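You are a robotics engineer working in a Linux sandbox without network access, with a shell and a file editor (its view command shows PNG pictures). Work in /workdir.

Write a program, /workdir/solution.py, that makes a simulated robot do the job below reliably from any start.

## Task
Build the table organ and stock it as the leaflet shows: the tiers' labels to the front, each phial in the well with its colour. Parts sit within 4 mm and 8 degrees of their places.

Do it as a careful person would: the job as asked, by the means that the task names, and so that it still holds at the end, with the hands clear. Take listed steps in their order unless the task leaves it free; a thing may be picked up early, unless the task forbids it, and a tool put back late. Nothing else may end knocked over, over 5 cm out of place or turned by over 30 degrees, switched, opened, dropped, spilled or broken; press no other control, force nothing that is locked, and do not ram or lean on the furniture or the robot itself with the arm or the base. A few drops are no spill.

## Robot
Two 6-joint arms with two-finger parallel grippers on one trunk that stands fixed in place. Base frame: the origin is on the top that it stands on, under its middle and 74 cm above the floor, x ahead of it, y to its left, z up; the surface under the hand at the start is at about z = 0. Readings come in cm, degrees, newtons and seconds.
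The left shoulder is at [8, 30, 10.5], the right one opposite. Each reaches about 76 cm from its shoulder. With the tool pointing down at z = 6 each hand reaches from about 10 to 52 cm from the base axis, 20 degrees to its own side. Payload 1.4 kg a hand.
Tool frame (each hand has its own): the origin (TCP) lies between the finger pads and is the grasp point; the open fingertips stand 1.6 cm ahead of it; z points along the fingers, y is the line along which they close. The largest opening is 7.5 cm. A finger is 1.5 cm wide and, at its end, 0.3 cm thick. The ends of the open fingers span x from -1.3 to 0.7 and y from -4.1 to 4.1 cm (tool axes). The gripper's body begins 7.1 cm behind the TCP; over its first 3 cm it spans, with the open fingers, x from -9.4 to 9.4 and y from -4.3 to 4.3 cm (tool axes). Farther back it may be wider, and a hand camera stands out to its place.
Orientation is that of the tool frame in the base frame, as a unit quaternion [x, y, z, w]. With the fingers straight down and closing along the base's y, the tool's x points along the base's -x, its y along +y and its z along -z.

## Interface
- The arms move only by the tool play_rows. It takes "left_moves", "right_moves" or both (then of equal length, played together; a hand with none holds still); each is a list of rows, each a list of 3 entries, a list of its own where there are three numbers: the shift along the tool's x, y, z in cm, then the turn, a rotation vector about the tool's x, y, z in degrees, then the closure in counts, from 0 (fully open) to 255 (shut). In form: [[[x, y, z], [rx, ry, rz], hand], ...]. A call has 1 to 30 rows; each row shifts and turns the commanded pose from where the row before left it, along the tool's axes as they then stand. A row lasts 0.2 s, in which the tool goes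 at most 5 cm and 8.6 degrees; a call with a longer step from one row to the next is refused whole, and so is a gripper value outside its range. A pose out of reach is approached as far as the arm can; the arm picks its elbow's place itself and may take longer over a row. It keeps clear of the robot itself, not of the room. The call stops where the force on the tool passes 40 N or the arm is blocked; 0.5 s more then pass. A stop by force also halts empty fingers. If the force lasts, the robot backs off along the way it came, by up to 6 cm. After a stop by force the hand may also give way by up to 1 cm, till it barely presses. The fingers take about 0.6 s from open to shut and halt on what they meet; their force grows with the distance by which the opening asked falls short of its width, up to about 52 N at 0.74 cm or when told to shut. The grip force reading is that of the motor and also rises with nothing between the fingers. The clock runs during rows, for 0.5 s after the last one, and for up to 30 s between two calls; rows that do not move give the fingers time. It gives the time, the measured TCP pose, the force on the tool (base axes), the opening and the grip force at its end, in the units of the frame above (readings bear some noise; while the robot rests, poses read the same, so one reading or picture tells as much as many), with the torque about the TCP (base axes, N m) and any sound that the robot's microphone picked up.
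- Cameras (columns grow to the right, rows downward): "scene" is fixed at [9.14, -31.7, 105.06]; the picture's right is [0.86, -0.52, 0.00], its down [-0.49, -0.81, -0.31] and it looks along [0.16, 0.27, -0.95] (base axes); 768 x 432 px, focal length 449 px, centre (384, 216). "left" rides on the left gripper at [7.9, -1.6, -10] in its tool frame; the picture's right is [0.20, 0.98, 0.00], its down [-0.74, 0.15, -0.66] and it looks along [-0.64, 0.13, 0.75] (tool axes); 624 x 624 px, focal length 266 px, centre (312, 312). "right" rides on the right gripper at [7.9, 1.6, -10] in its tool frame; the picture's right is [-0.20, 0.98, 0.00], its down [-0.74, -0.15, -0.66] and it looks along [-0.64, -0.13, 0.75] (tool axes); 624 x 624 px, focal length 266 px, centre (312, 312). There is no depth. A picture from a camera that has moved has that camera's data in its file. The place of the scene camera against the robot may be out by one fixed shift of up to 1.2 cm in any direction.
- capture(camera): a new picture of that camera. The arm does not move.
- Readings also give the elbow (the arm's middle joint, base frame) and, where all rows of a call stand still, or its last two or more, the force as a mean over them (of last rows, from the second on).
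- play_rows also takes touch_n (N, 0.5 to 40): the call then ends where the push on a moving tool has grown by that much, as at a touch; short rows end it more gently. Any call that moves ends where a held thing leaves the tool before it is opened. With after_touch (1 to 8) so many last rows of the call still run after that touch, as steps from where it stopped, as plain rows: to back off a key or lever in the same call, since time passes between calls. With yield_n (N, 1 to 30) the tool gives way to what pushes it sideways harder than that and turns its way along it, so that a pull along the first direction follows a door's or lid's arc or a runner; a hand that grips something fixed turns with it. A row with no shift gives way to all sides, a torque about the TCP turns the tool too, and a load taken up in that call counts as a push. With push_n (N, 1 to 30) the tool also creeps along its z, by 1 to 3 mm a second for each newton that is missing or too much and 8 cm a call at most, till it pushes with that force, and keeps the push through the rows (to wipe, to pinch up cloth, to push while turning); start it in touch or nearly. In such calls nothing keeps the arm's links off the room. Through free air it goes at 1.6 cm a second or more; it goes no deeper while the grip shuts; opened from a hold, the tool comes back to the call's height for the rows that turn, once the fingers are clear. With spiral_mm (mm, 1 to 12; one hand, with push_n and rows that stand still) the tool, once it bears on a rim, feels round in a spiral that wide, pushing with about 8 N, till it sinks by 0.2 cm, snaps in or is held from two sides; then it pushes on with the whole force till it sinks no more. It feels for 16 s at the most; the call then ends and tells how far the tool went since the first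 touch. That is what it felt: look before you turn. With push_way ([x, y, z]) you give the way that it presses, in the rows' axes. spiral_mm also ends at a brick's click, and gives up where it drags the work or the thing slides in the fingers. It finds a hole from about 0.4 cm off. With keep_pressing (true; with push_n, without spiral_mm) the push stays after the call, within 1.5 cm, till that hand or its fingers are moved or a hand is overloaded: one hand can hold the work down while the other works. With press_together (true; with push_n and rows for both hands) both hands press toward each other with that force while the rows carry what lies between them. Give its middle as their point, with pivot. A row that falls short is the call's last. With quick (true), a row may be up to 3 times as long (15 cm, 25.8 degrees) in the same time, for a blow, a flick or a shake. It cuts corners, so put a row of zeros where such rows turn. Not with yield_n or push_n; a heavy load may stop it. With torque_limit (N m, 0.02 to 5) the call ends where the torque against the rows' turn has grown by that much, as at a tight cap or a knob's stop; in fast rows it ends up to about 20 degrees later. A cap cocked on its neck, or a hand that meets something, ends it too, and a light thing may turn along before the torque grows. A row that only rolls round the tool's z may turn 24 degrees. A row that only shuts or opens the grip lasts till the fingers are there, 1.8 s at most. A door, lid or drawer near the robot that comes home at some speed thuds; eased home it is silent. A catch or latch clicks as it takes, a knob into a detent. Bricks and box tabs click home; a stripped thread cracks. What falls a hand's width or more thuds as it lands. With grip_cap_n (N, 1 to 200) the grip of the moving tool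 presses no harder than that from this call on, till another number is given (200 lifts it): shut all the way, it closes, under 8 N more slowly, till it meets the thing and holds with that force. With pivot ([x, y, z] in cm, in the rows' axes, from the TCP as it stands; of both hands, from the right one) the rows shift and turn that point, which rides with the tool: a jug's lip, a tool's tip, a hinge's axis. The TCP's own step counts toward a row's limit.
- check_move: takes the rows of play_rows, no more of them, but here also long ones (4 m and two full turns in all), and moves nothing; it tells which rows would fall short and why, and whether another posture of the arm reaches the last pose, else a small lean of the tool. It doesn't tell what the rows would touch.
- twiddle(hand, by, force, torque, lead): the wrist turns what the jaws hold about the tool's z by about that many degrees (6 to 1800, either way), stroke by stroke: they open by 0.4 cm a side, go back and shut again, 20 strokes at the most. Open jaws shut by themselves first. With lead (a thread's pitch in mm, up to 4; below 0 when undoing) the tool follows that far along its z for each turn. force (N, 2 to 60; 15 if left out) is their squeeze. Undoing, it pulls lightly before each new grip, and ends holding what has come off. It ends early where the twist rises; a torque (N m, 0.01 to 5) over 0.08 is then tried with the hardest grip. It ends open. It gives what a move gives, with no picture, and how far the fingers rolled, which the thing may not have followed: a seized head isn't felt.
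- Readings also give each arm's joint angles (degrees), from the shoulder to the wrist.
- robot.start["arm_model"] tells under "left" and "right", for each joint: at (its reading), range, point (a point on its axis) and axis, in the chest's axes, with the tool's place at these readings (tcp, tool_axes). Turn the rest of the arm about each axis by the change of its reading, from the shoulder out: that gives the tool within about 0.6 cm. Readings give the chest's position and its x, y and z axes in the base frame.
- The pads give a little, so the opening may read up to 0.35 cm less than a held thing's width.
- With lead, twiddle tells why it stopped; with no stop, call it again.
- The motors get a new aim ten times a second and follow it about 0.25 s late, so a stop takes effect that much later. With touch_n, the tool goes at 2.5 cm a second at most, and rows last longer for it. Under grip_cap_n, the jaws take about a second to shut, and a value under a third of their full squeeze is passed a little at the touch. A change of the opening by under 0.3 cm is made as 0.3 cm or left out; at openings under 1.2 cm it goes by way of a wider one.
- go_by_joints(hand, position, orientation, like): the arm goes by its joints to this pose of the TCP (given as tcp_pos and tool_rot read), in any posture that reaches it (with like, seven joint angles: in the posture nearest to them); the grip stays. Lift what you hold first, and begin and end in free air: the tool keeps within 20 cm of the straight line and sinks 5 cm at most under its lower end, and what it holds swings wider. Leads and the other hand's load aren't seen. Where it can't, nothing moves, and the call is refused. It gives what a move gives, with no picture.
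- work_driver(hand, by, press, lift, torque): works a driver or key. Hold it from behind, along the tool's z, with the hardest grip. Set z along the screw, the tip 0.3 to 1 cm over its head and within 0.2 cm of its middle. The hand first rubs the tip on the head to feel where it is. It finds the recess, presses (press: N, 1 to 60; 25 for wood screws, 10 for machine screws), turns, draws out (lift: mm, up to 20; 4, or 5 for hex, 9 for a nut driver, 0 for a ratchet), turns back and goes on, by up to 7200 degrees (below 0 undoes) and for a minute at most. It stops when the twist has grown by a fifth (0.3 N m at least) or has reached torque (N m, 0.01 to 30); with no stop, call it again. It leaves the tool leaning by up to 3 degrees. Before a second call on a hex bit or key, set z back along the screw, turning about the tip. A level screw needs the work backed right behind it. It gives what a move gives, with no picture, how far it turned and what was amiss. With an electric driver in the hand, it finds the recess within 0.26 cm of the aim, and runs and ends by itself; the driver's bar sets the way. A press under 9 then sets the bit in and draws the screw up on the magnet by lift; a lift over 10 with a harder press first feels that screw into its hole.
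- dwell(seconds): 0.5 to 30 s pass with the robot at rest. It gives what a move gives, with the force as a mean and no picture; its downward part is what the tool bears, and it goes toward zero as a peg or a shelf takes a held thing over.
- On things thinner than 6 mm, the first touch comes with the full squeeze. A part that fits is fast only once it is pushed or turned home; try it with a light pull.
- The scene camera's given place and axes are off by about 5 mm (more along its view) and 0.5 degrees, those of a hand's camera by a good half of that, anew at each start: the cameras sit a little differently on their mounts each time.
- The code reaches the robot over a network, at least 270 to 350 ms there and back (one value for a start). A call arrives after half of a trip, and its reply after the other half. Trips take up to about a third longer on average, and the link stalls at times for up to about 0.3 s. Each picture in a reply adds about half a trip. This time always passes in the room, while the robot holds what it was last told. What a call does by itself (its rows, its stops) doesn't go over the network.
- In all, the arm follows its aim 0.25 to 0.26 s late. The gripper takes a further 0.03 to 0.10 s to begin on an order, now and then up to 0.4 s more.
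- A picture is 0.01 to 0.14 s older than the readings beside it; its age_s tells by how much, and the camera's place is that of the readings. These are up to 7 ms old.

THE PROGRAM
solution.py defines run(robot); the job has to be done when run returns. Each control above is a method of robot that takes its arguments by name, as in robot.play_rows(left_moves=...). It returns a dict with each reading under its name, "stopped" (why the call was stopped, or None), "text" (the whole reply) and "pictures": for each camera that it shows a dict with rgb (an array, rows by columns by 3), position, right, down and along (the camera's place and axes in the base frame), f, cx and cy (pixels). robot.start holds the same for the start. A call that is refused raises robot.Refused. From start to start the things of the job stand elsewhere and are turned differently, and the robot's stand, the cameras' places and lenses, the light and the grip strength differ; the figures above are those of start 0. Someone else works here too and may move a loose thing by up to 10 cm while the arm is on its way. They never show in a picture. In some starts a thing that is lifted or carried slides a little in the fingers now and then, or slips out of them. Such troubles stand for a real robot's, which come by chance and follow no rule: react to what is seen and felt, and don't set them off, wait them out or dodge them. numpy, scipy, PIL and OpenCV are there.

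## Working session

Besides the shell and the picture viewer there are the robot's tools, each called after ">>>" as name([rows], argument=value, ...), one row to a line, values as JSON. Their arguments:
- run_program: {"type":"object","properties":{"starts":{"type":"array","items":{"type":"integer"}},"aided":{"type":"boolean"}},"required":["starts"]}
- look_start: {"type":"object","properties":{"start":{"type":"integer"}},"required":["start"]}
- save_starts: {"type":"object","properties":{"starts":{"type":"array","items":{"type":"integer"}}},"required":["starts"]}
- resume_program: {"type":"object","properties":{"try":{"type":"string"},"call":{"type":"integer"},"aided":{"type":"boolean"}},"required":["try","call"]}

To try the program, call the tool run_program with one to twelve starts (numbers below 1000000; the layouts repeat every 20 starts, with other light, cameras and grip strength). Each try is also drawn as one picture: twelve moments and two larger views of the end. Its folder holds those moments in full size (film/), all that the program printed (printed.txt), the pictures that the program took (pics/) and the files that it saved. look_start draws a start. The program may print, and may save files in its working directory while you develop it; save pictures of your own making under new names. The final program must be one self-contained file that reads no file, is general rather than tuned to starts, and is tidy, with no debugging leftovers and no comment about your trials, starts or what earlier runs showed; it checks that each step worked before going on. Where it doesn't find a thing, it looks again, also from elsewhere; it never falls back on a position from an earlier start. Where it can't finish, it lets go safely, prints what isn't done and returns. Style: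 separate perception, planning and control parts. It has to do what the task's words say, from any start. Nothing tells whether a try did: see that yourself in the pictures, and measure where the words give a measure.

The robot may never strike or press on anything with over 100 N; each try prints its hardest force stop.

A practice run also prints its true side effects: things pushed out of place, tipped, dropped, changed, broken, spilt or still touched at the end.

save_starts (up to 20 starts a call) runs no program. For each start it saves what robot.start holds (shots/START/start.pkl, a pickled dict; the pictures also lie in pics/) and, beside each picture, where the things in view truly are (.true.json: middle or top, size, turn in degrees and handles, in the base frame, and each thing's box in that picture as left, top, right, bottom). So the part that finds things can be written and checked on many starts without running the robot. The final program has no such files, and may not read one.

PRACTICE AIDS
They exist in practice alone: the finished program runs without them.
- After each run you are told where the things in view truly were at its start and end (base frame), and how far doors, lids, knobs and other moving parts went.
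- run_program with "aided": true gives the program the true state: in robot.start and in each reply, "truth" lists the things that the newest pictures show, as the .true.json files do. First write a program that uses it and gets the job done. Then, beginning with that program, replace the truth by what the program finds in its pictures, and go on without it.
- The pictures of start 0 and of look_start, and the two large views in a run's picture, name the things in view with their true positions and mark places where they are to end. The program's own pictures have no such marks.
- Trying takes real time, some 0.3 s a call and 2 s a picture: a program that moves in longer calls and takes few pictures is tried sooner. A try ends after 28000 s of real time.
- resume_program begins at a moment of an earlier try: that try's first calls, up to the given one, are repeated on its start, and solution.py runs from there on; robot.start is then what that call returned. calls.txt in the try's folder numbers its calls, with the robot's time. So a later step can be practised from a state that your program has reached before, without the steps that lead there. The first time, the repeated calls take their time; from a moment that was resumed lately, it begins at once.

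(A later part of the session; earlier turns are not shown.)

View /workdir/v/scenes0.png

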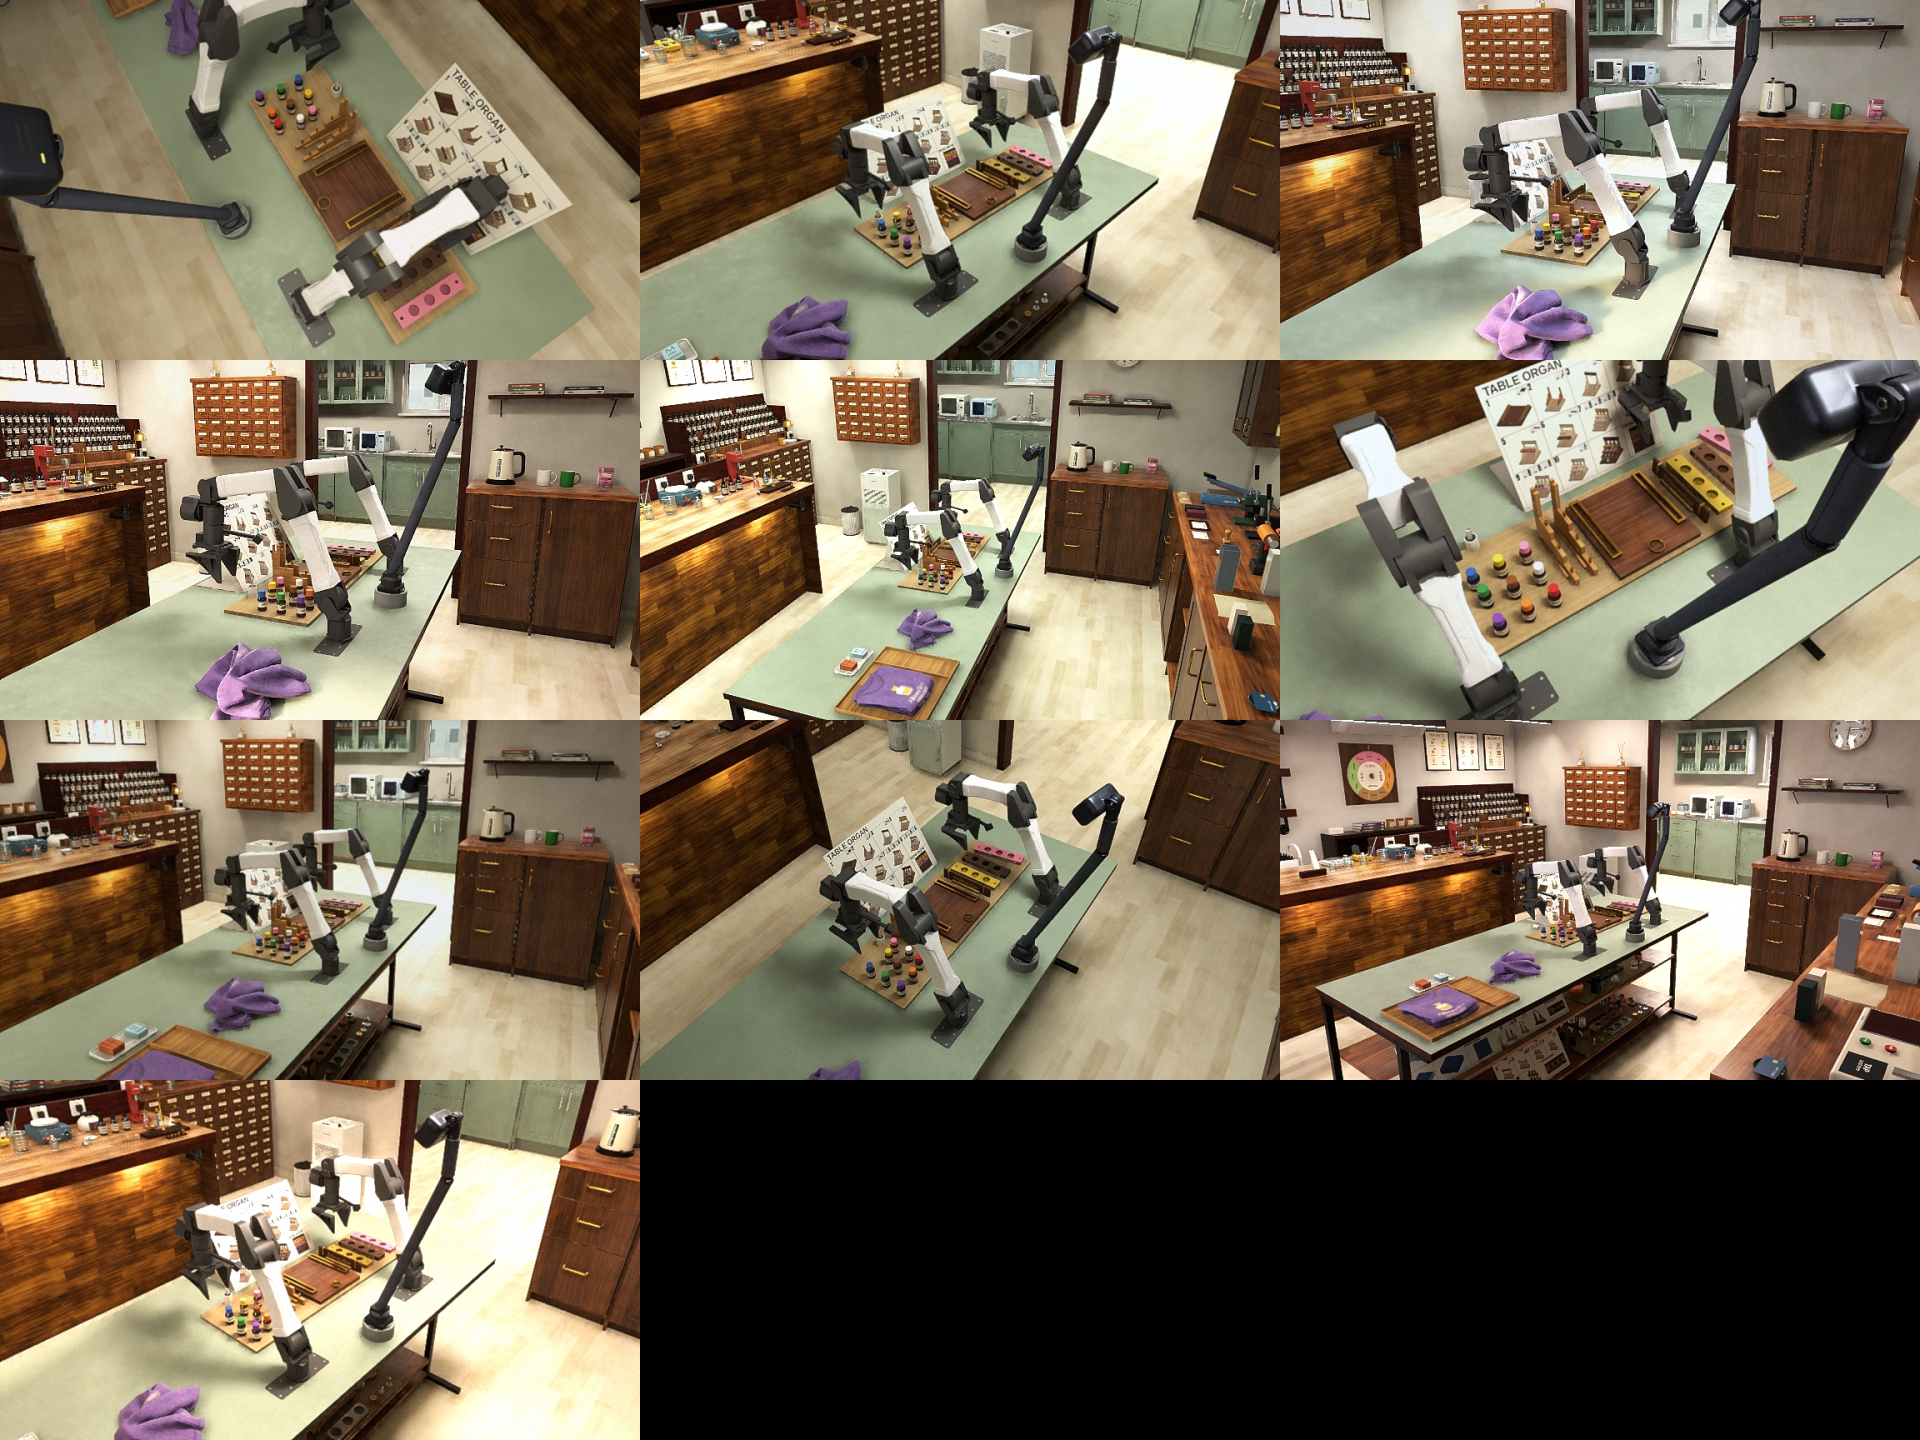

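```bash
cd /workdir; cat > lib0.py <<'E'
import numpy as np, pickle, cv2
from scipy.spatial.transform import Rotation as Rot
R0=np.array([[-1.,0,0],[0,1,0],[0,0,-1]])
def Rz(a): return Rot.from_euler('z',a,degrees=True).as_matrix()
def Ry(a): return Rot.from_euler('y',a,degrees=True).as_matrix()
def Rx(a): return Rot.from_euler('x',a,degrees=True).as_matrix()
def show(r,h):
    print(h,r['t'],r[h+'_tcp_pos'],r[h+'_tool_rot'],r[h+'_ft_force'],r[h+'_joint angles'],r[h+'_gripper_width'],r['stopped'],list(r['pictures']))
N=[0]
def snap(robot,h,tag):
    r=robot.capture(camera=h)
    pickle.dump(r,open(f'snap_{N[0]:02d}_{tag}.pkl','wb')); N[0]+=1
    return r
def goj(robot,h,p,R):
    try:
        r=robot.go_by_joints(hand=h,position=list(map(float,p)),orientation=list(map(float,Rot.from_matrix(R).as_quat())))
        show(r,h); return r
    except robot.Refused as e:
        print('refused',e)
E
cat lib0.py > solution.py; cat >> solution.py <<'E'
def run(robot):
    print(robot.start.get('truth'))
    z=[[0,0,0],[0,0,0],0]
    r=robot.play_rows(left_moves=[[[0,0,-4],[0,0,0],0]]*4,right_moves=[[[0,0,-4],[0,0,0],0]]*4)
    print(r['text']); print(r.keys())
    r=robot.play_rows(left_moves=[z],right_moves=[z]); show(r,'left'); show(r,'right')
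    r=robot.play_rows(left_moves=[z],right_moves=[z]); show(r,'left'); show(r,'right')
    for i,(p,R) in enumerate([((42,-12,28),Ry(-20)@R0),((45,-18,22),Ry(-30)@R0),((48,-18,14),Ry(-40)@R0),((48,-5,22),Ry(-30)@R0),((48,-10,22),Ry(-45)@R0),((30,-9,25),Ry(30)@R0),((32,-9,22),R0),((22,-9,15),R0),((30,-35,22),Ry(30)@R0),((30,-30,22),Rz(90)@R0)]):
        goj(robot,'right',p,R); r=snap(robot,'right','r')
    goj(robot,'right',(30,-35,25),R0)
    for i,(p,R) in enumerate([((30,20,25),Ry(30)@R0),((30,22,20),Rz(-90)@R0),((25,8,25),R0)]):
        goj(robot,'left',p,R); r=snap(robot,'left','l')
    print(r.get('truth'))
E
```

```text
(no output)
```

>>> run_program(starts=[0], aided=true)

```text
start 0: the program ran to its end; ended at 17 s after 30 calls; force stops 0; side effects: none; picture: runs/003_start0/film.png
truly, at the start (base frame, cm): stepped organ side middle [34.5, 5.5, 8.7], turned -90.0 degrees; stepped organ side middle [34.5, 10.0, 8.7], turned -90.0 degrees; organ crest board middle [34.5, -23.5, 3.4], turned 0.0 degrees; base note tier middle [34.5, -37.3, 2.1], turned -180.0 degrees; brown capped phial middle [31.2, 22.0, 4.2], turned -90.0 degrees; blue capped phial middle [37.4, 28.0, 4.2], turned -90.0 degrees; red capped phial middle [24.8, 17.9, 4.2], turned -90.0 degrees; heart note tier middle [34.5, -45.1, 2.1], turned -180.0 degrees; pink capped phial middle [35.7, 16.6, 4.2], turned -45.0 degrees; purple capped phial middle [24.5, 29.3, 4.2], turned 31.0 degrees; white capped phial middle [31.2, 16.0, 4.2], turned -90.0 degrees; head note tier middle [34.5, -29.5, 2.1], turned -180.0 degrees; yellow capped phial middle [37.4, 22.0, 4.2], turned -90.0 degrees; orange capped phial middle [25.0, 22.0, 4.2], turned -90.0 degrees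; green capped phial middle [31.2, 28.0, 4.2], turned -90.0 degrees; china blotter pot middle [46.3, 20.1, 4.3], turned 162.0 degrees
truly, at the end (base frame, cm): stepped organ side middle [34.5, 5.5, 8.7], turned -90.0 degrees; stepped organ side middle [34.5, 10.0, 8.7], turned -90.0 degrees; organ crest board middle [34.5, -23.5, 3.4], turned 0.0 degrees; base note tier middle [34.5, -37.3, 2.1], turned -180.0 degrees; brown capped phial middle [31.2, 22.0, 4.2], turned -90.0 degrees; blue capped phial middle [37.4, 28.0, 4.2], turned -90.0 degrees; red capped phial middle [24.8, 17.9, 4.2], turned -90.0 degrees; heart note tier middle [34.5, -45.1, 2.1], turned -180.0 degrees; pink capped phial middle [35.7, 16.6, 4.2], turned -45.0 degrees; purple capped phial middle [24.5, 29.3, 4.2], turned 31.0 degrees; white capped phial middle [31.2, 16.0, 4.2], turned -90.0 degrees; head note tier middle [34.5, -29.5, 2.1], turned -180.0 degrees; yellow capped phial middle [37.4, 22.0, 4.2], turned -90.0 degrees; orange capped phial middle [25.0, 22.0, 4.2], turned -90.0 degrees; green capped phial middle [31.2, 28.0, 4.2], turned -90.0 degrees; china blotter pot middle [46.3, 20.1, 4.3], turned 162.0 degrees
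, 94.1, 81.2, 90.0, 45.8] 7.5 None []
refused it found no way there; nothing moved
refused it found no way there; nothing moved
refused it found no way there; nothing moved
refused it found no way there; nothing moved
refused it found no way there; nothing moved
refused it found no way there; nothing moved
[{'name': 'stepped organ side', 'centre': [34.5, 5.5, 8.7], 'size': [1.0, 17.0, 15.0], 'yaw': -90.0, 'tilt': 0, 'foot_top_z': [1.2, 16.2]}, {'name': 'stepped organ side', 'centre': [34.5, 10.0, 8.7], 'size': [1.0, 17.0, 15.0], 'yaw': -90.0, 'tilt': 0, 'foot_top_z': [1.2, 16.2]}, {'name': 'organ crest board', 'centre': [34.5, -23.5, 3.4], 'size': [20.8, 1.4, 4.4], 'yaw': 0.0, 'tilt': 0, 'foot_top_z': [1.2, 5.6]}, {'name': 'base note tier', 'centre': [34.5, -37.3, 2.1], 'size': [20.0, 4.6, 1.7], 'yaw': -180.0, 'tilt': 0, 'foot_top_z': [1.2, 2.9]}, {'name': 'brown capped phial', 'centre': [31.2, 22.0, 4.2], 'size': [2.7, 2.7, 6.0], 'yaw': -90.0, 'tilt': 0, 'foot_top_z': [1.2, 7.2]}, {'name': 'blue capped phial', 'centre': [37.4, 28.0, 4.2], 'size': [2.7, 2.7, 6.0], 'yaw': -90.0, 'tilt': 0, 'foot_top_z': [1.2, 7.2]}, {'name': 'red capped phial', 'centre': [24.8, 17.9, 4.2], 'size': [2.7, 2.7, 6.0], 'yaw': -90.0, 'tilt': 0, 'foot_top_z': [1.2, 7.2]}, {'name': 'heart note tier', 'centre': [34.5, -45.1, 2.1], 'size': [20.0, 4.6, 1.7], 'yaw': -180.0, 'tilt': 0, 'foot_top_z': [1.2, 2.9]}, {'name': 'pink capped phial', 'centre': [35.7, 16.6, 4.2], 'size': [2.7, 2.7, 6.0], 'yaw': -45.0, 'tilt': 0, 'foot_top_z': [1.2, 7.2]}, {'name': 'purple capped phial', 'centre': [24.5, 29.3, 4.2], 'size': [2.7, 2.7, 6.0], 'yaw': 31.0, 'tilt': 0, 'foot_top_z': [1.2, 7.2]}, {'name': 'white capped phial', 'centre': [31.2, 16.0, 4.2], 'size': [2.7, 2.7, 6.0], 'yaw': -90.0, 'tilt': 0, 'foot_top_z':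 [1.2, 7.2]}, {'name': 'head note tier', 'centre': [34.5, -29.5, 2.1], 'size': [20.0, 4.6, 1.7], 'yaw': -180.0, 'tilt': 0, 'foot_top_z': [1.2, 2.9]}, {'name': 'yellow capped phial', 'centre': [37.4, 22.0, 4.2], 'size': [2.7, 2.7, 6.0], 'yaw': -90.0, 'tilt': 0, 'foot_top_z': [1.2, 7.2]}, {'name': 'orange capped phial', 'centre': [25.0, 22.0, 4.2], 'size': [2.7, 2.7, 6.0], 'yaw': -90.0, 'tilt': 0, 'foot_top_z': [1.2, 7.2]}, {'name': 'green capped phial', 'centre': [31.2, 28.0, 4.2], 'size': [2.7, 2.7, 6.0], 'yaw': -90.0, 'tilt': 0, 'foot_top_z': [1.2, 7.2]}, {'name': 'china blotter pot', 'centre': [46.3, 20.1, 4.3], 'size': [2.8, 2.8, 6.1], 'yaw': 162.0, 'tilt': 0, 'foot_top_z': [1.2, 7.3]}]
```

```bash
cd /workdir; ls -R runs/003_start0 | head -80; cut -c1-300 runs/003_start0/printed.txt; cat runs/003_start0/calls.txt | cut -c1-200
```

```text
runs/003_start0:
calls.txt
film
film.png
pics
printed.txt
snap_00_r.pkl
snap_01_r.pkl
snap_02_r.pkl
snap_03_r.pkl
snap_04_r.pkl
snap_05_r.pkl
snap_06_r.pkl
snap_07_r.pkl
snap_08_r.pkl
snap_09_r.pkl
snap_10_l.pkl
snap_11_l.pkl
snap_12_l.pkl
solution.py

runs/003_start0/film:
00_0s.png
01_0s.png
02_5s.png
03_5s.png
04_5s.png
05_10s.png
06_10s.png
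07_15s.png
08_15s.png
09_15s.png
10_17s.png
11_17s.png

runs/003_start0/pics:
000_left.json
000_left.png
000_right.json
000_right.png
000_scene.json
000_scene.png
005_right.json
005_right.png
007_right.json
007_right.png
010_right.json
010_right.png
012_right.json
012_right.png
014_right.json
014_right.png
016_right.json
016_right.png
019_right.json
019_right.png
021_right.json
021_right.png
023_right.json
023_right.png
025_right.json
025_right.png
028_left.json
028_left.png
031_left.json
031_left.png
033_left.json
033_left.png
[{'name': 'stepped organ side', 'centre': [34.5, 5.5, 8.7], 'size': [1.0, 17.0, 15.0], 'yaw': -90.0, 'tilt': 0, 'foot_top_z': [1.2, 16.2]}, {'name': 'stepped organ side', 'centre': [34.5, 10.0, 8.7], 'size': [1.0, 17.0, 15.0], 'yaw': -90.0, 'tilt': 0, 'foot_top_z': [1.2, 16.2]}, {'name': 'organ cres
t: 0.9
left_tcp_pos: [39.81, 29.86, 15.37]
left_tool_rot: [-0.002, 1.0, -0.002, 0.002]
left_ft_force: [-1.9, -0.3, -1.3]
left_torque: [-0.01, 0.03, -0.01]
left_gripper_width: 7.5
left_grip_force: 0.1
left_joint angles: [0.1, 25.7, 0.0, 66.4, 87.7, 89.8, 0.3]
left_elbow: [19.4, 29.99, 34.31]
left hand out of reach, approached as far as the arm can: row 1 (row 1: joint 4 at its end (1 is at the shoulder); short by 1.5 cm and 0.0 degrees)
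right_tcp_pos: [39.81, -29.75, 15.44]
right_tool_rot: [0.0, 1.0, 0.003, 0.003]
right_ft_force: [-2.0, -0.4, -0.9]
right_torque: [-0.01, -0.02, 0.0]
right_gripper_width: 7.5
right_grip_force: 0.0
right_joint angles: [0.3, 25.6, 0.0, 66.3, 87.8, 89.8, 0.3]
right_elbow: [19.38, -29.9, 34.3]
right hand out of reach, approached as far as the arm can: row 1 (row 1: joint 4 at its end (1 is at the shoulder); short by 1.6 cm and 0.0 degrees)
left joints allow a turn about the tool's z of: [120.0, -120.0]
right joints allow a turn about the tool's z of: [120.0, -120.0]
chest position: [-0.01, -0.01, 10.49]
chest axes: [[1.0, 0.0, 0.0], [0.0, 1.0, 0.0], [0.0, 0.0, 1.0]]
dict_keys(['stopped', 'text', 't', 'left_tcp_pos', 'left_tool_rot', 'left_ft_force', 'left_torque', 'left_gripper_width', 'left_grip_force', 'left_joint angles', 'left_elbow', 'left hand out of reach, approached as far as the arm can', 'right_tcp_pos', 'right_tool_rot', 'right_ft_force', 'right_torq
left 1.9 [39.82, 29.84, 15.37] [-0.002, 1.0, -0.002, 0.002] [-1.4, -0.5, -0.5] [0.1, 25.7, 0.0, 66.4, 87.7, 89.8, 0.3] 7.5 None []
right 1.9 [39.83, -29.75, 15.44] [0.0, 1.0, 0.003, 0.003] [-1.5, -1.2, -0.9] [0.3, 25.6, 0.0, 66.3, 87.8, 89.8, 0.3] 7.5 None []
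left 2.9 [39.82, 29.84, 15.37] [-0.002, 1.0, -0.002, 0.002] [-1.5, -1.1, -1.1] [0.1, 25.7, 0.0, 66.4, 87.7, 89.8, 0.3] 7.5 None []
right 2.9 [39.83, -29.75, 15.44] [0.0, 1.0, 0.003, 0.003] [-0.5, -0.5, -0.8] [0.3, 25.6, 0.0, 66.3, 87.8, 89.8, 0.3] 7.5 None []
refused it found no way there; nothing moved
right 4.9 [45.03, -17.99, 21.83] [-0.002, 0.967, 0.0, 0.255] [-1.4, -1.1, -2.3] [19.1, 16.9, 0.0, 65.5, 69.4, 99.2, 16.5] 7.5 None []
right 6.7 [48.01, -17.93, 13.96] [0.0, 0.941, 0.003, 0.339] [2.1, 0.2, 1.5] [19.0, 10.9, 0.0, 95.3, 35.6, 101.7, 14.9] 7.5 None []
refused it found no way there; nothing moved
right 9.2 [47.95, -9.97, 22.03] [0.0, 0.924, 0.001, 0.382] [2.1, 0.5, 0.9] [31.0, 17.1, 0.0, 71.1, 51.2, 111.2, 23.0] 7.5 None []
refused it found no way there; nothing moved
refused it found no way there; nothing moved
right 12.4 [21.98, -8.98, 15.01] [-0.001, 1.0, 0.0, 0.001] [2.0, 1.1, 1.0] [45.9, 4.6, 0.0, 94.1, 81.2, 90.0, 45.8] 7.5 None []
refused it found no way there; nothing moved
refused it found no way there; nothing moved
refused it found no way there; nothing moved
refused it found no way there; nothing moved
refused it found no way there; nothing moved
refused it found no way there; nothing moved
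[{'name': 'stepped organ side', 'centre': [34.5, 5.5, 8.7], 'size': [1.0, 17.0, 15.0], 'yaw': -90.0, 'tilt': 0, 'foot_top_z': [1.2, 16.2]}, {'name': 'stepped organ side', 'centre': [34.5, 10.0, 8.7], 'size': [1.0, 17.0, 15.0], 'yaw': -90.0, 'tilt': 0, 'foot_top_z': [1.2, 16.2]}, {'name': 'organ cres
1 0.9 s play_rows
2 1.9 s play_rows
3 2.9 s play_rows
4 3.5 s capture
5 4.9 s go_by_joints
6 5.2 s capture
7 6.7 s go_by_joints
8 7.0 s capture
9 7.8 s capture
10 9.2 s go_by_joints
11 9.5 s capture
12 10.2 s capture
13 11.0 s capture
14 12.4 s go_by_joints
15 12.7 s capture
16 13.4 s capture
17 14.2 s capture
18 15.3 s capture
19 16.0 s capture
20 16.8 s capture
```

```bash
cd /workdir; cat > vw.py <<'E'
import sys,cv2,numpy as np
# usage: vw.py out scale cols files...  (rotates hand pictures by 180)
out,sc,cols=sys.argv[1],float(sys.argv[2]),int(sys.argv[3])
ims=[]
for f in sys.argv[4:]:
    crop=None
    if ':' in f: f,c=f.split(':'); crop=list(map(int,c.split(',')))
    i=cv2.imread(f)
    if crop: i=i[crop[1]:crop[3],crop[0]:crop[2]]
    if 'scene' not in f and 'film' not in f and 'NOROT' not in out: i=i[::-1,::-1]
    i=cv2.resize(i,None,fx=sc,fy=sc,interpolation=cv2.INTER_CUBIC if sc>1 else cv2.INTER_AREA)
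    cv2.putText(i,f.split('/')[-1],(3,14),0,0.5,(0,255,255),1)
    ims.append(i)
h=max(i.shape[0] for i in ims);w=max(i.shape[1] for i in ims)
ims=[cv2.copyMakeBorder(i,0,h-i.shape[0],0,w-i.shape[1],0) for i in ims]
while len(ims)%cols: ims.append(np.zeros_like(ims[0]))
cv2.imwrite('v/'+out+'.png',np.vstack([np.hstack(ims[k:k+cols]) for k in range(0,len(ims),cols)]))
E
P=runs/003_start0/pics; python3 vw.py a 1.5 2 $P/007_right.png $P/010_right.png $P/014_right.png $P/021_right.png
```

```text
(no output)
```

View /workdir/v/a.png

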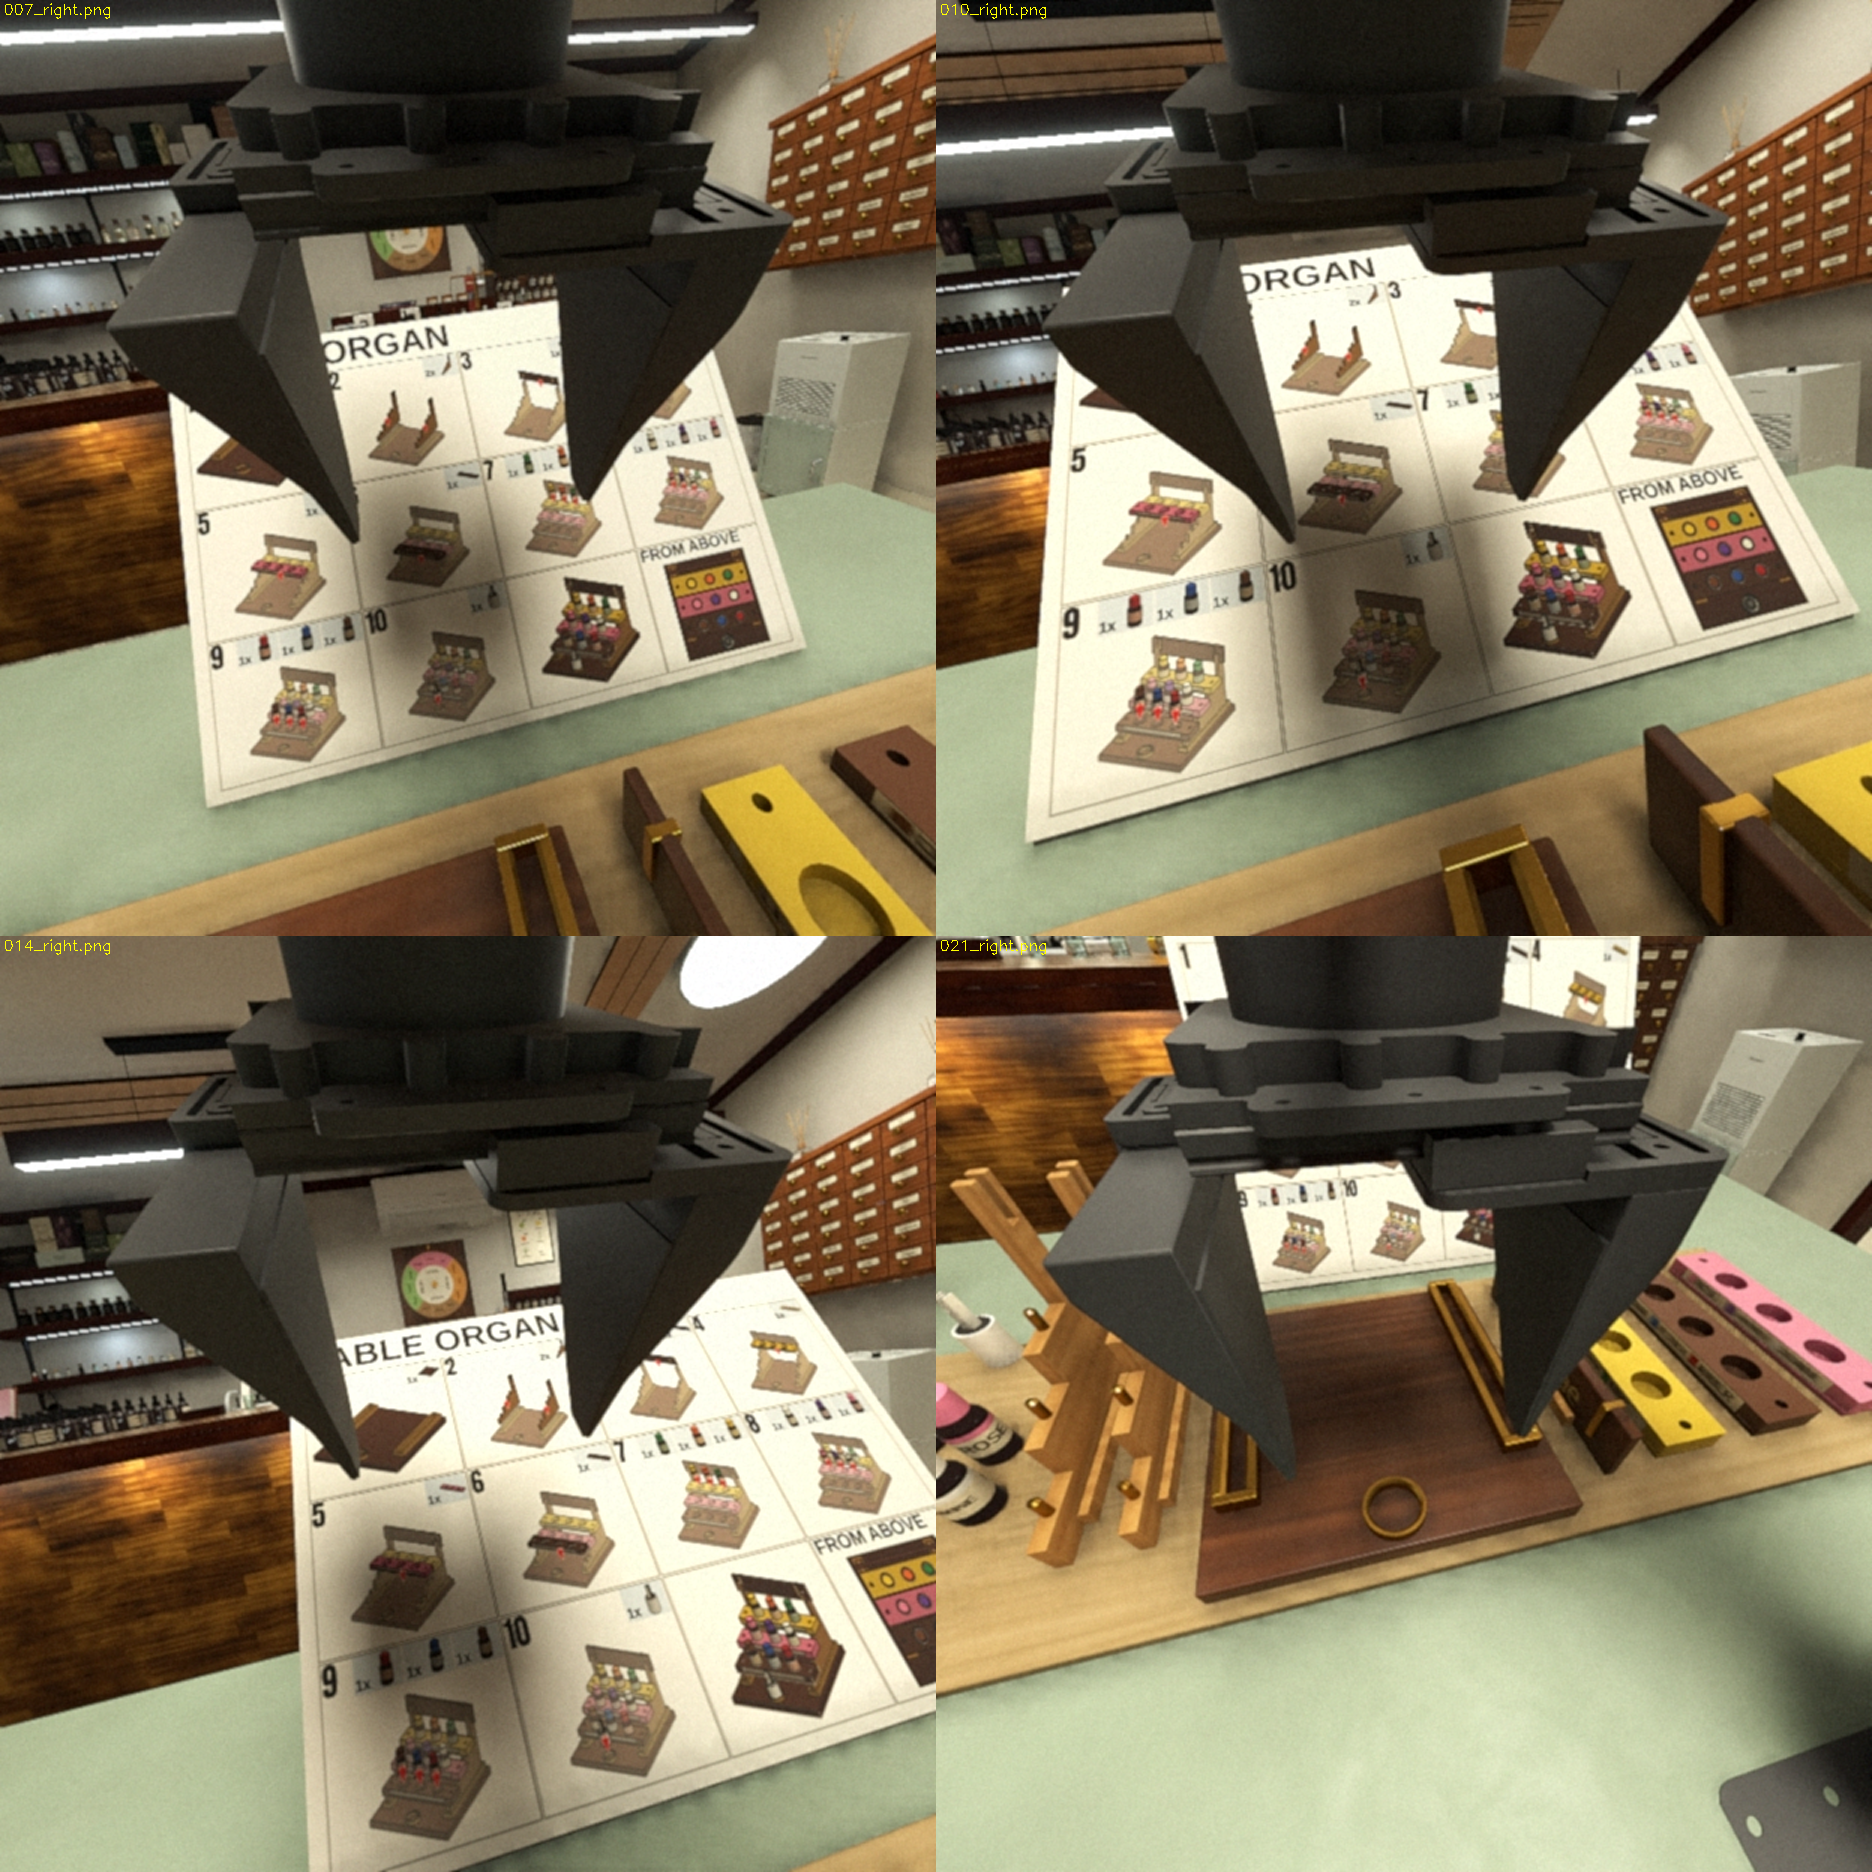

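View /workdir/runs/003_start0/film.png

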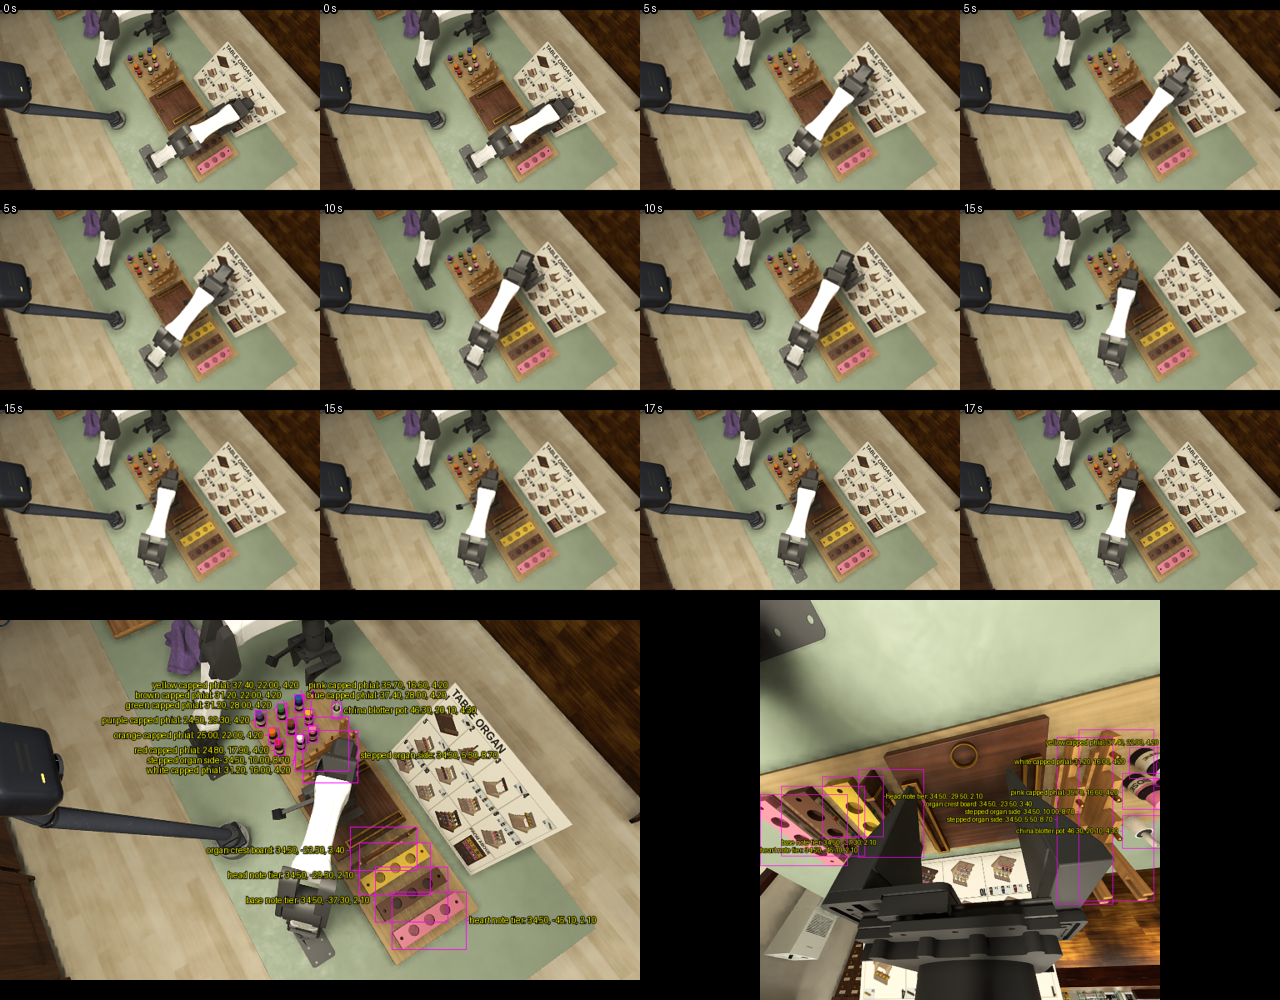

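```bash
cd /workdir; python3 -c "
import pickle,numpy as np,cv2
ims=[pickle.load(open(f'shots/{s}/start.pkl','rb'))['pictures']['right']['rgb'][::-1,::-1] for s in range(20)]
ims=[i[150:480,100:540] for i in ims]
m=np.vstack([np.hstack(ims[i*4:i*4+4]) for i in range(5)])
cv2.imwrite('v/a.png',m[:,:,::-1])
"; python3 -c "
import cv2;print(cv2.imread('/workdir/runs/003_start0/film/00_0s.png').shape)"
```

```text
(400, 640, 3)
```

View /workdir/v/a.png

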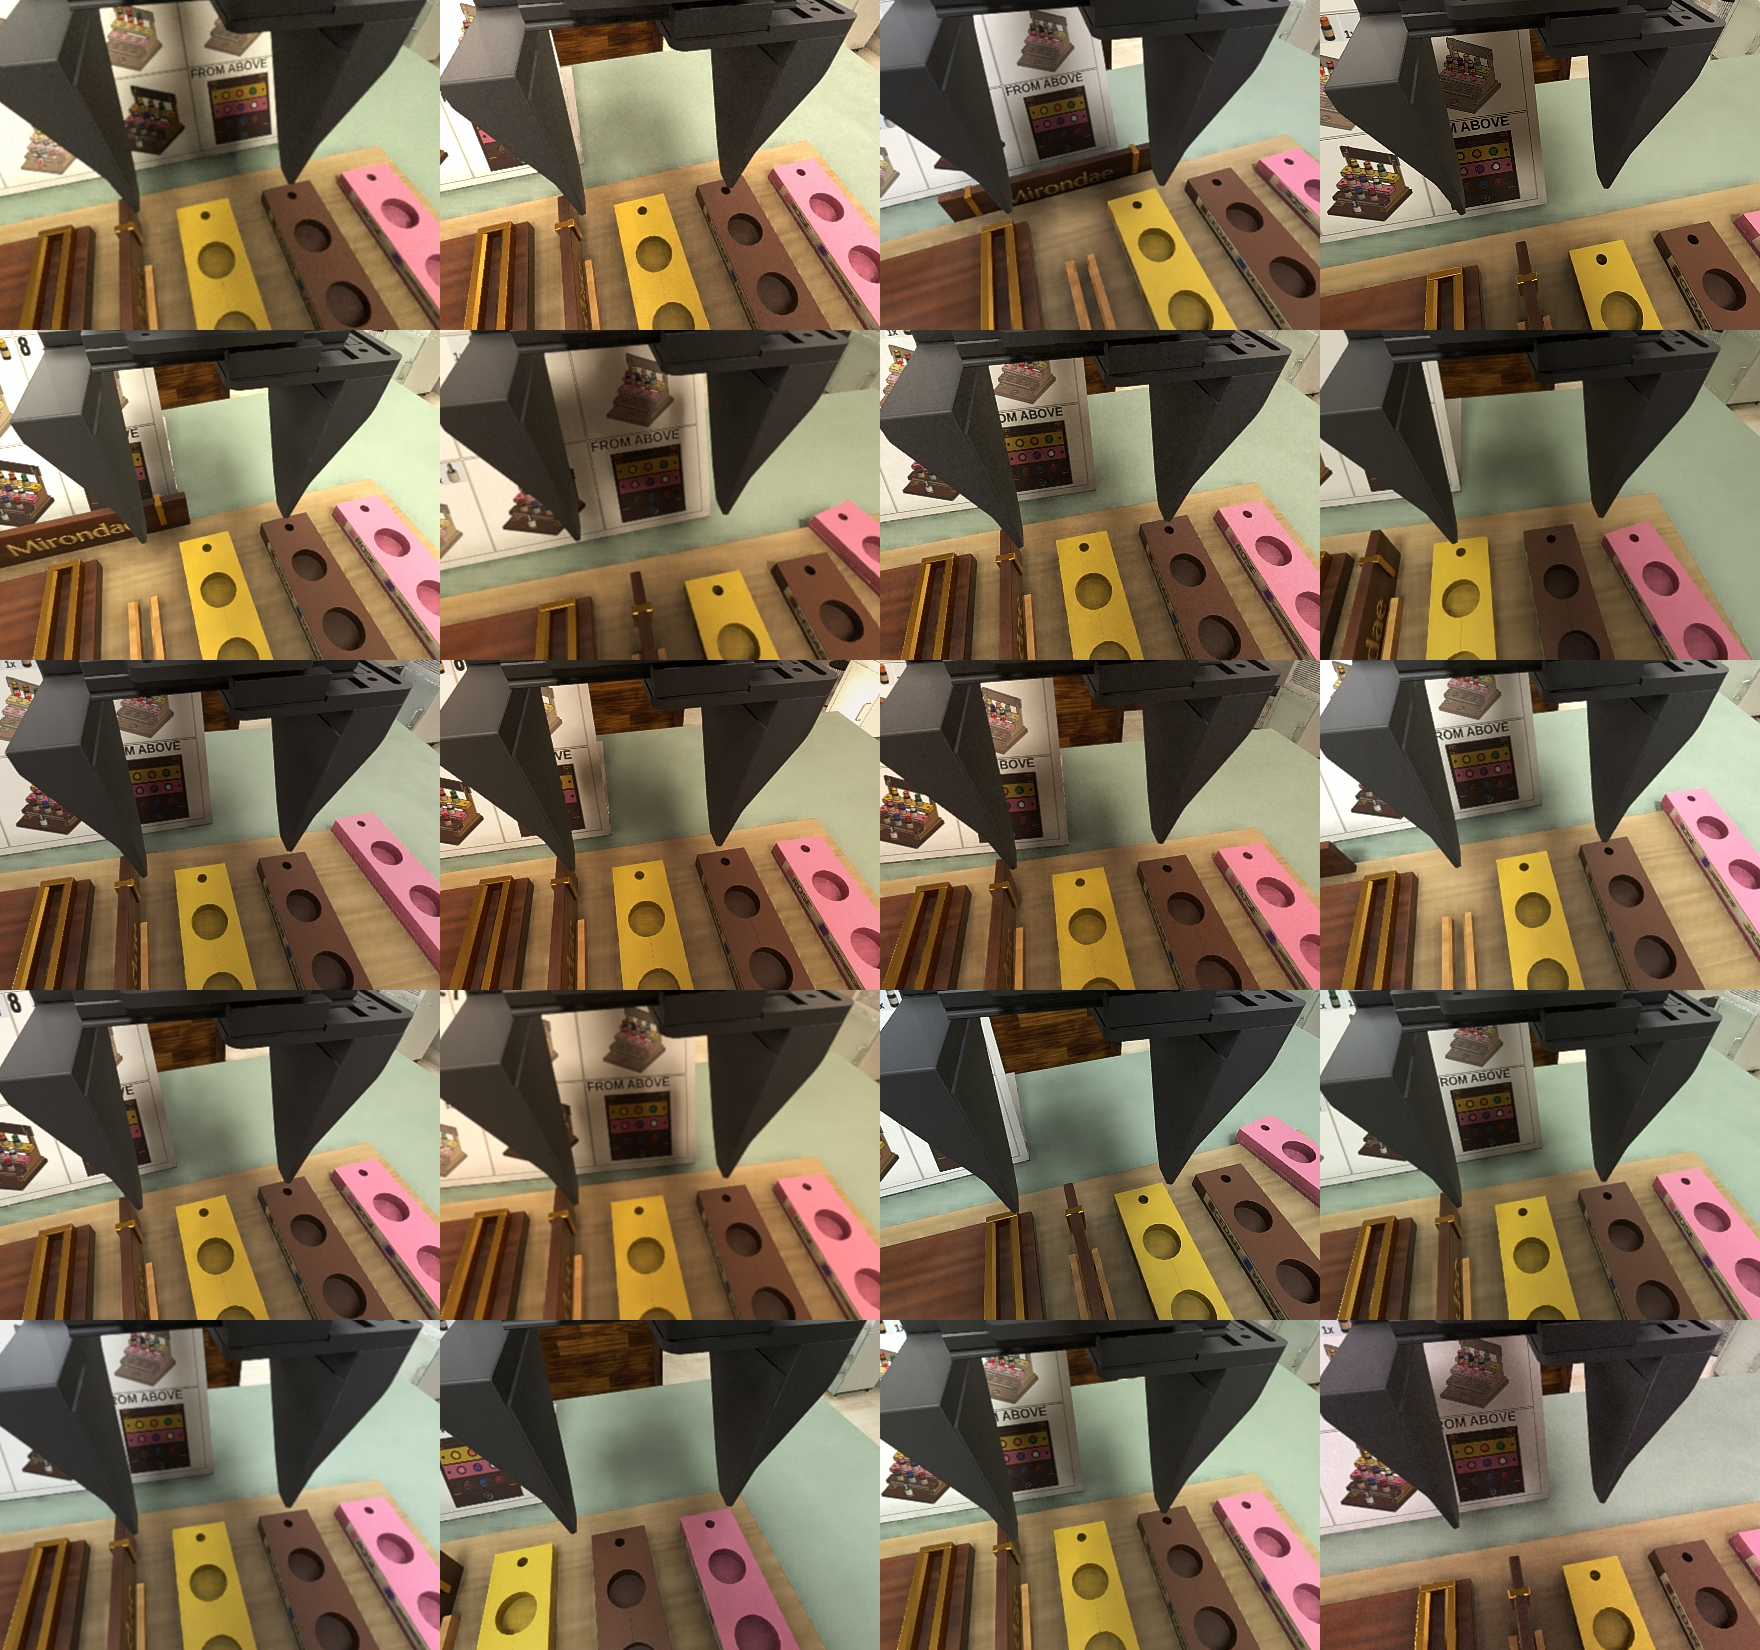

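```bash
cd /workdir; cat > lib0.py <<'E'
import numpy as np, pickle, cv2
from scipy.spatial.transform import Rotation as Rot
R0=np.array([[-1.,0,0],[0,1,0],[0,0,-1]])
def Rz(a): return Rot.from_euler('z',a,degrees=True).as_matrix()
def Ry(a): return Rot.from_euler('y',a,degrees=True).as_matrix()
def Rx(a): return Rot.from_euler('x',a,degrees=True).as_matrix()
def TT(R,p):
    T=np.eye(4);T[:3,:3]=R;T[:3,3]=p;return T
def rv(R): return Rot.from_matrix(R).as_rotvec()
def ex(v): return Rot.from_rotvec(v).as_matrix()
J=[0,1,3,4,5,6]
class Kin:
    def __init__(s,start,h):
        m=start['arm_model'][h]; c=np.array(start['chest position'])
        s.at=np.array(m['at'])[J]; s.rng=np.array(m['range'])[J]
        s.pt=np.array(m['point'])[J]+c; s.ax=np.array(m['axis'])[J]; s.ax/=np.linalg.norm(s.ax,axis=1)[:,None]
        s.T=TT(Rot.from_matrix(np.array(m['tool_axes']).T).as_matrix(),np.array(m['tcp'])+c)
    def fk(s,q,jac=False):
        R=np.eye(3);p=np.zeros(3);A=[];P=[]
        Rs=ex(s.ax*np.radians(q-s.at)[:,None])
        for i in range(6):
            A.append(R@s.ax[i]);P.append(R@s.pt[i]+p)
            p=p+R@(s.pt[i]-Rs[i]@s.pt[i]);R=R@Rs[i]
        T=TT(R,p)@s.T
        if not jac: return T
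        A=np.array(A);P=np.array(P)
        return T,np.vstack([np.cross(A,T[:3,3]-P).T,A.T])
    def ik(s,T,q=None):
        q=s.at.copy() if q is None else q.copy()
        for it in range(60):
            F,Jm=s.fk(q,True)
            e=np.r_[T[:3,3]-F[:3,3],20*rv(T[:3,:3]@F[:3,:3].T)]
            if np.abs(e).max()<1e-3: break
            Jm[3:]*=20
            d=np.degrees(np.linalg.solve(Jm.T@Jm+0.5*np.eye(6),Jm.T@e))
            q+=d*min(1,20/np.abs(d).max())
        m=np.minimum(q-s.rng[:,0],s.rng[:,1]-q).min()
        return q,(m if np.abs(e).max()<1e-2 else -99)
def pose(r,h): return TT(Rot.from_quat(r[h+'_tool_rot']).as_matrix(),r[h+'_tcp_pos'])
def show(r,h):
    print(h,r['t'],r[h+'_tcp_pos'],r[h+'_tool_rot'],r[h+'_ft_force'],r[h+'_joint angles'],r[h+'_gripper_width'],r['stopped'])
N=[0]
def snap(robot,h,tag=''):
    r=robot.capture(camera=h)
    pickle.dump(r,open(f'snap_{N[0]:02d}_{h}.pkl','wb')); N[0]+=1
    return r
class Arm:
    def __init__(s,robot,h):
        s.robot=robot;s.h=h;s.k=Kin(robot.start,h);s.r=robot.start;s.cmd=pose(s.r,h);s.g=0
    def q(s): return np.array(s.r[s.h+'_joint angles'])[J]
    def play(s,Ts,**kw):
        rows=[]
        for T in Ts:
            D=np.linalg.inv(s.cmd)@T;rows.append([D[:3,3].tolist(),np.degrees(rv(D[:3,:3])).tolist(),s.g]);s.cmd=T
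        for i in range(0,len(rows),30):
            s.r=s.robot.play_rows(**{s.h+'_moves':rows[i:i+30]},**kw)
            if s.r['stopped'] or 'reach' in s.r['text']: print('!!',s.r['stopped'],[l for l in s.r['text'].split('\n') if 'reach' in l])
        D=np.linalg.inv(s.cmd)@pose(s.r,s.h)
        print('  err',s.h,np.round(pose(s.r,s.h)[:3,3]-s.cmd[:3,3],2),np.round(np.degrees(rv(D[:3,:3])),2),s.r[s.h+'_ft_force'],s.r['t'])
    def go(s,T):
        q0,_=s.k.ik(s.cmd,s.q());q1,m=s.k.ik(T,q0)
        if m<1: print('unreachable',T[:3,3],q1.round(),m);return False
        n=1
        while 1:
            Ts=[s.cmd]+[s.k.fk(q0+(q1-q0)*i/n) for i in range(1,n+1)]
            if all(np.linalg.norm(a[:3,3]-b[:3,3])<3 and np.linalg.norm(rv(a[:3,:3].T@b[:3,:3]))<.12 for a,b in zip(Ts,Ts[1:])):break
            n+=1
        s.play(Ts[1:]);return True
def tool(p,az,tilt,roll=0):
    return TT(Rz(az)@Ry(-tilt)@R0@Rz(roll),p)
E
cat > t1.py <<'E'
from lib0 import *
import glob
st=pickle.load(open('shots/0/start.pkl','rb'))
k=Kin(st,'right')
for f in sorted(glob.glob('runs/003_start0/snap*')):
    r=pickle.load(open(f,'rb'));T=pose(r,'right');F=k.fk(np.array(r['right_joint angles'])[J])
    D=np.linalg.inv(T)@F; 
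    c=list(r['pictures'].values())[0];h=list(r['pictures'])[0]
    C=np.linalg.inv(pose(r,h))@TT(np.array([c['right'],c['down'],c['along']]).T,c['position'])
    print(D[:3,3].round(2),np.degrees(rv(D[:3,:3])).round(2),h,C[:3,3].round(2),C[:3,:3].T.round(3).tolist())
for tilt in (0,10,20,30,45,60):
    print('tilt',tilt)
    for rr in (20,25,30,35,40,45,50,55,60,65):
        zs=[z for z in range(0,50) if k.ik(tool((6+rr,-30,z),0,tilt))[1]>2]
        print(f'  r{rr}:',(zs[0],zs[-1]) if zs else None,end='')
    print()
E
python3 t1.py
```

```text
Traceback (most recent call last):
  File "/workdir/t1.py", line 6, in <module>
    r=pickle.load(open(f,'rb'));T=pose(r,'right');F=k.fk(np.array(r['right_joint angles'])[J])
                                  ~~~~^^^^^^^^^^^
  File "/workdir/lib0.py", line 39, in pose
    def pose(r,h): return TT(Rot.from_quat(r[h+'_tool_rot']).as_matrix(),r[h+'_tcp_pos'])
                                           ~^^^^^^^^^^^^^^^
KeyError: 'right_tool_rot'
```

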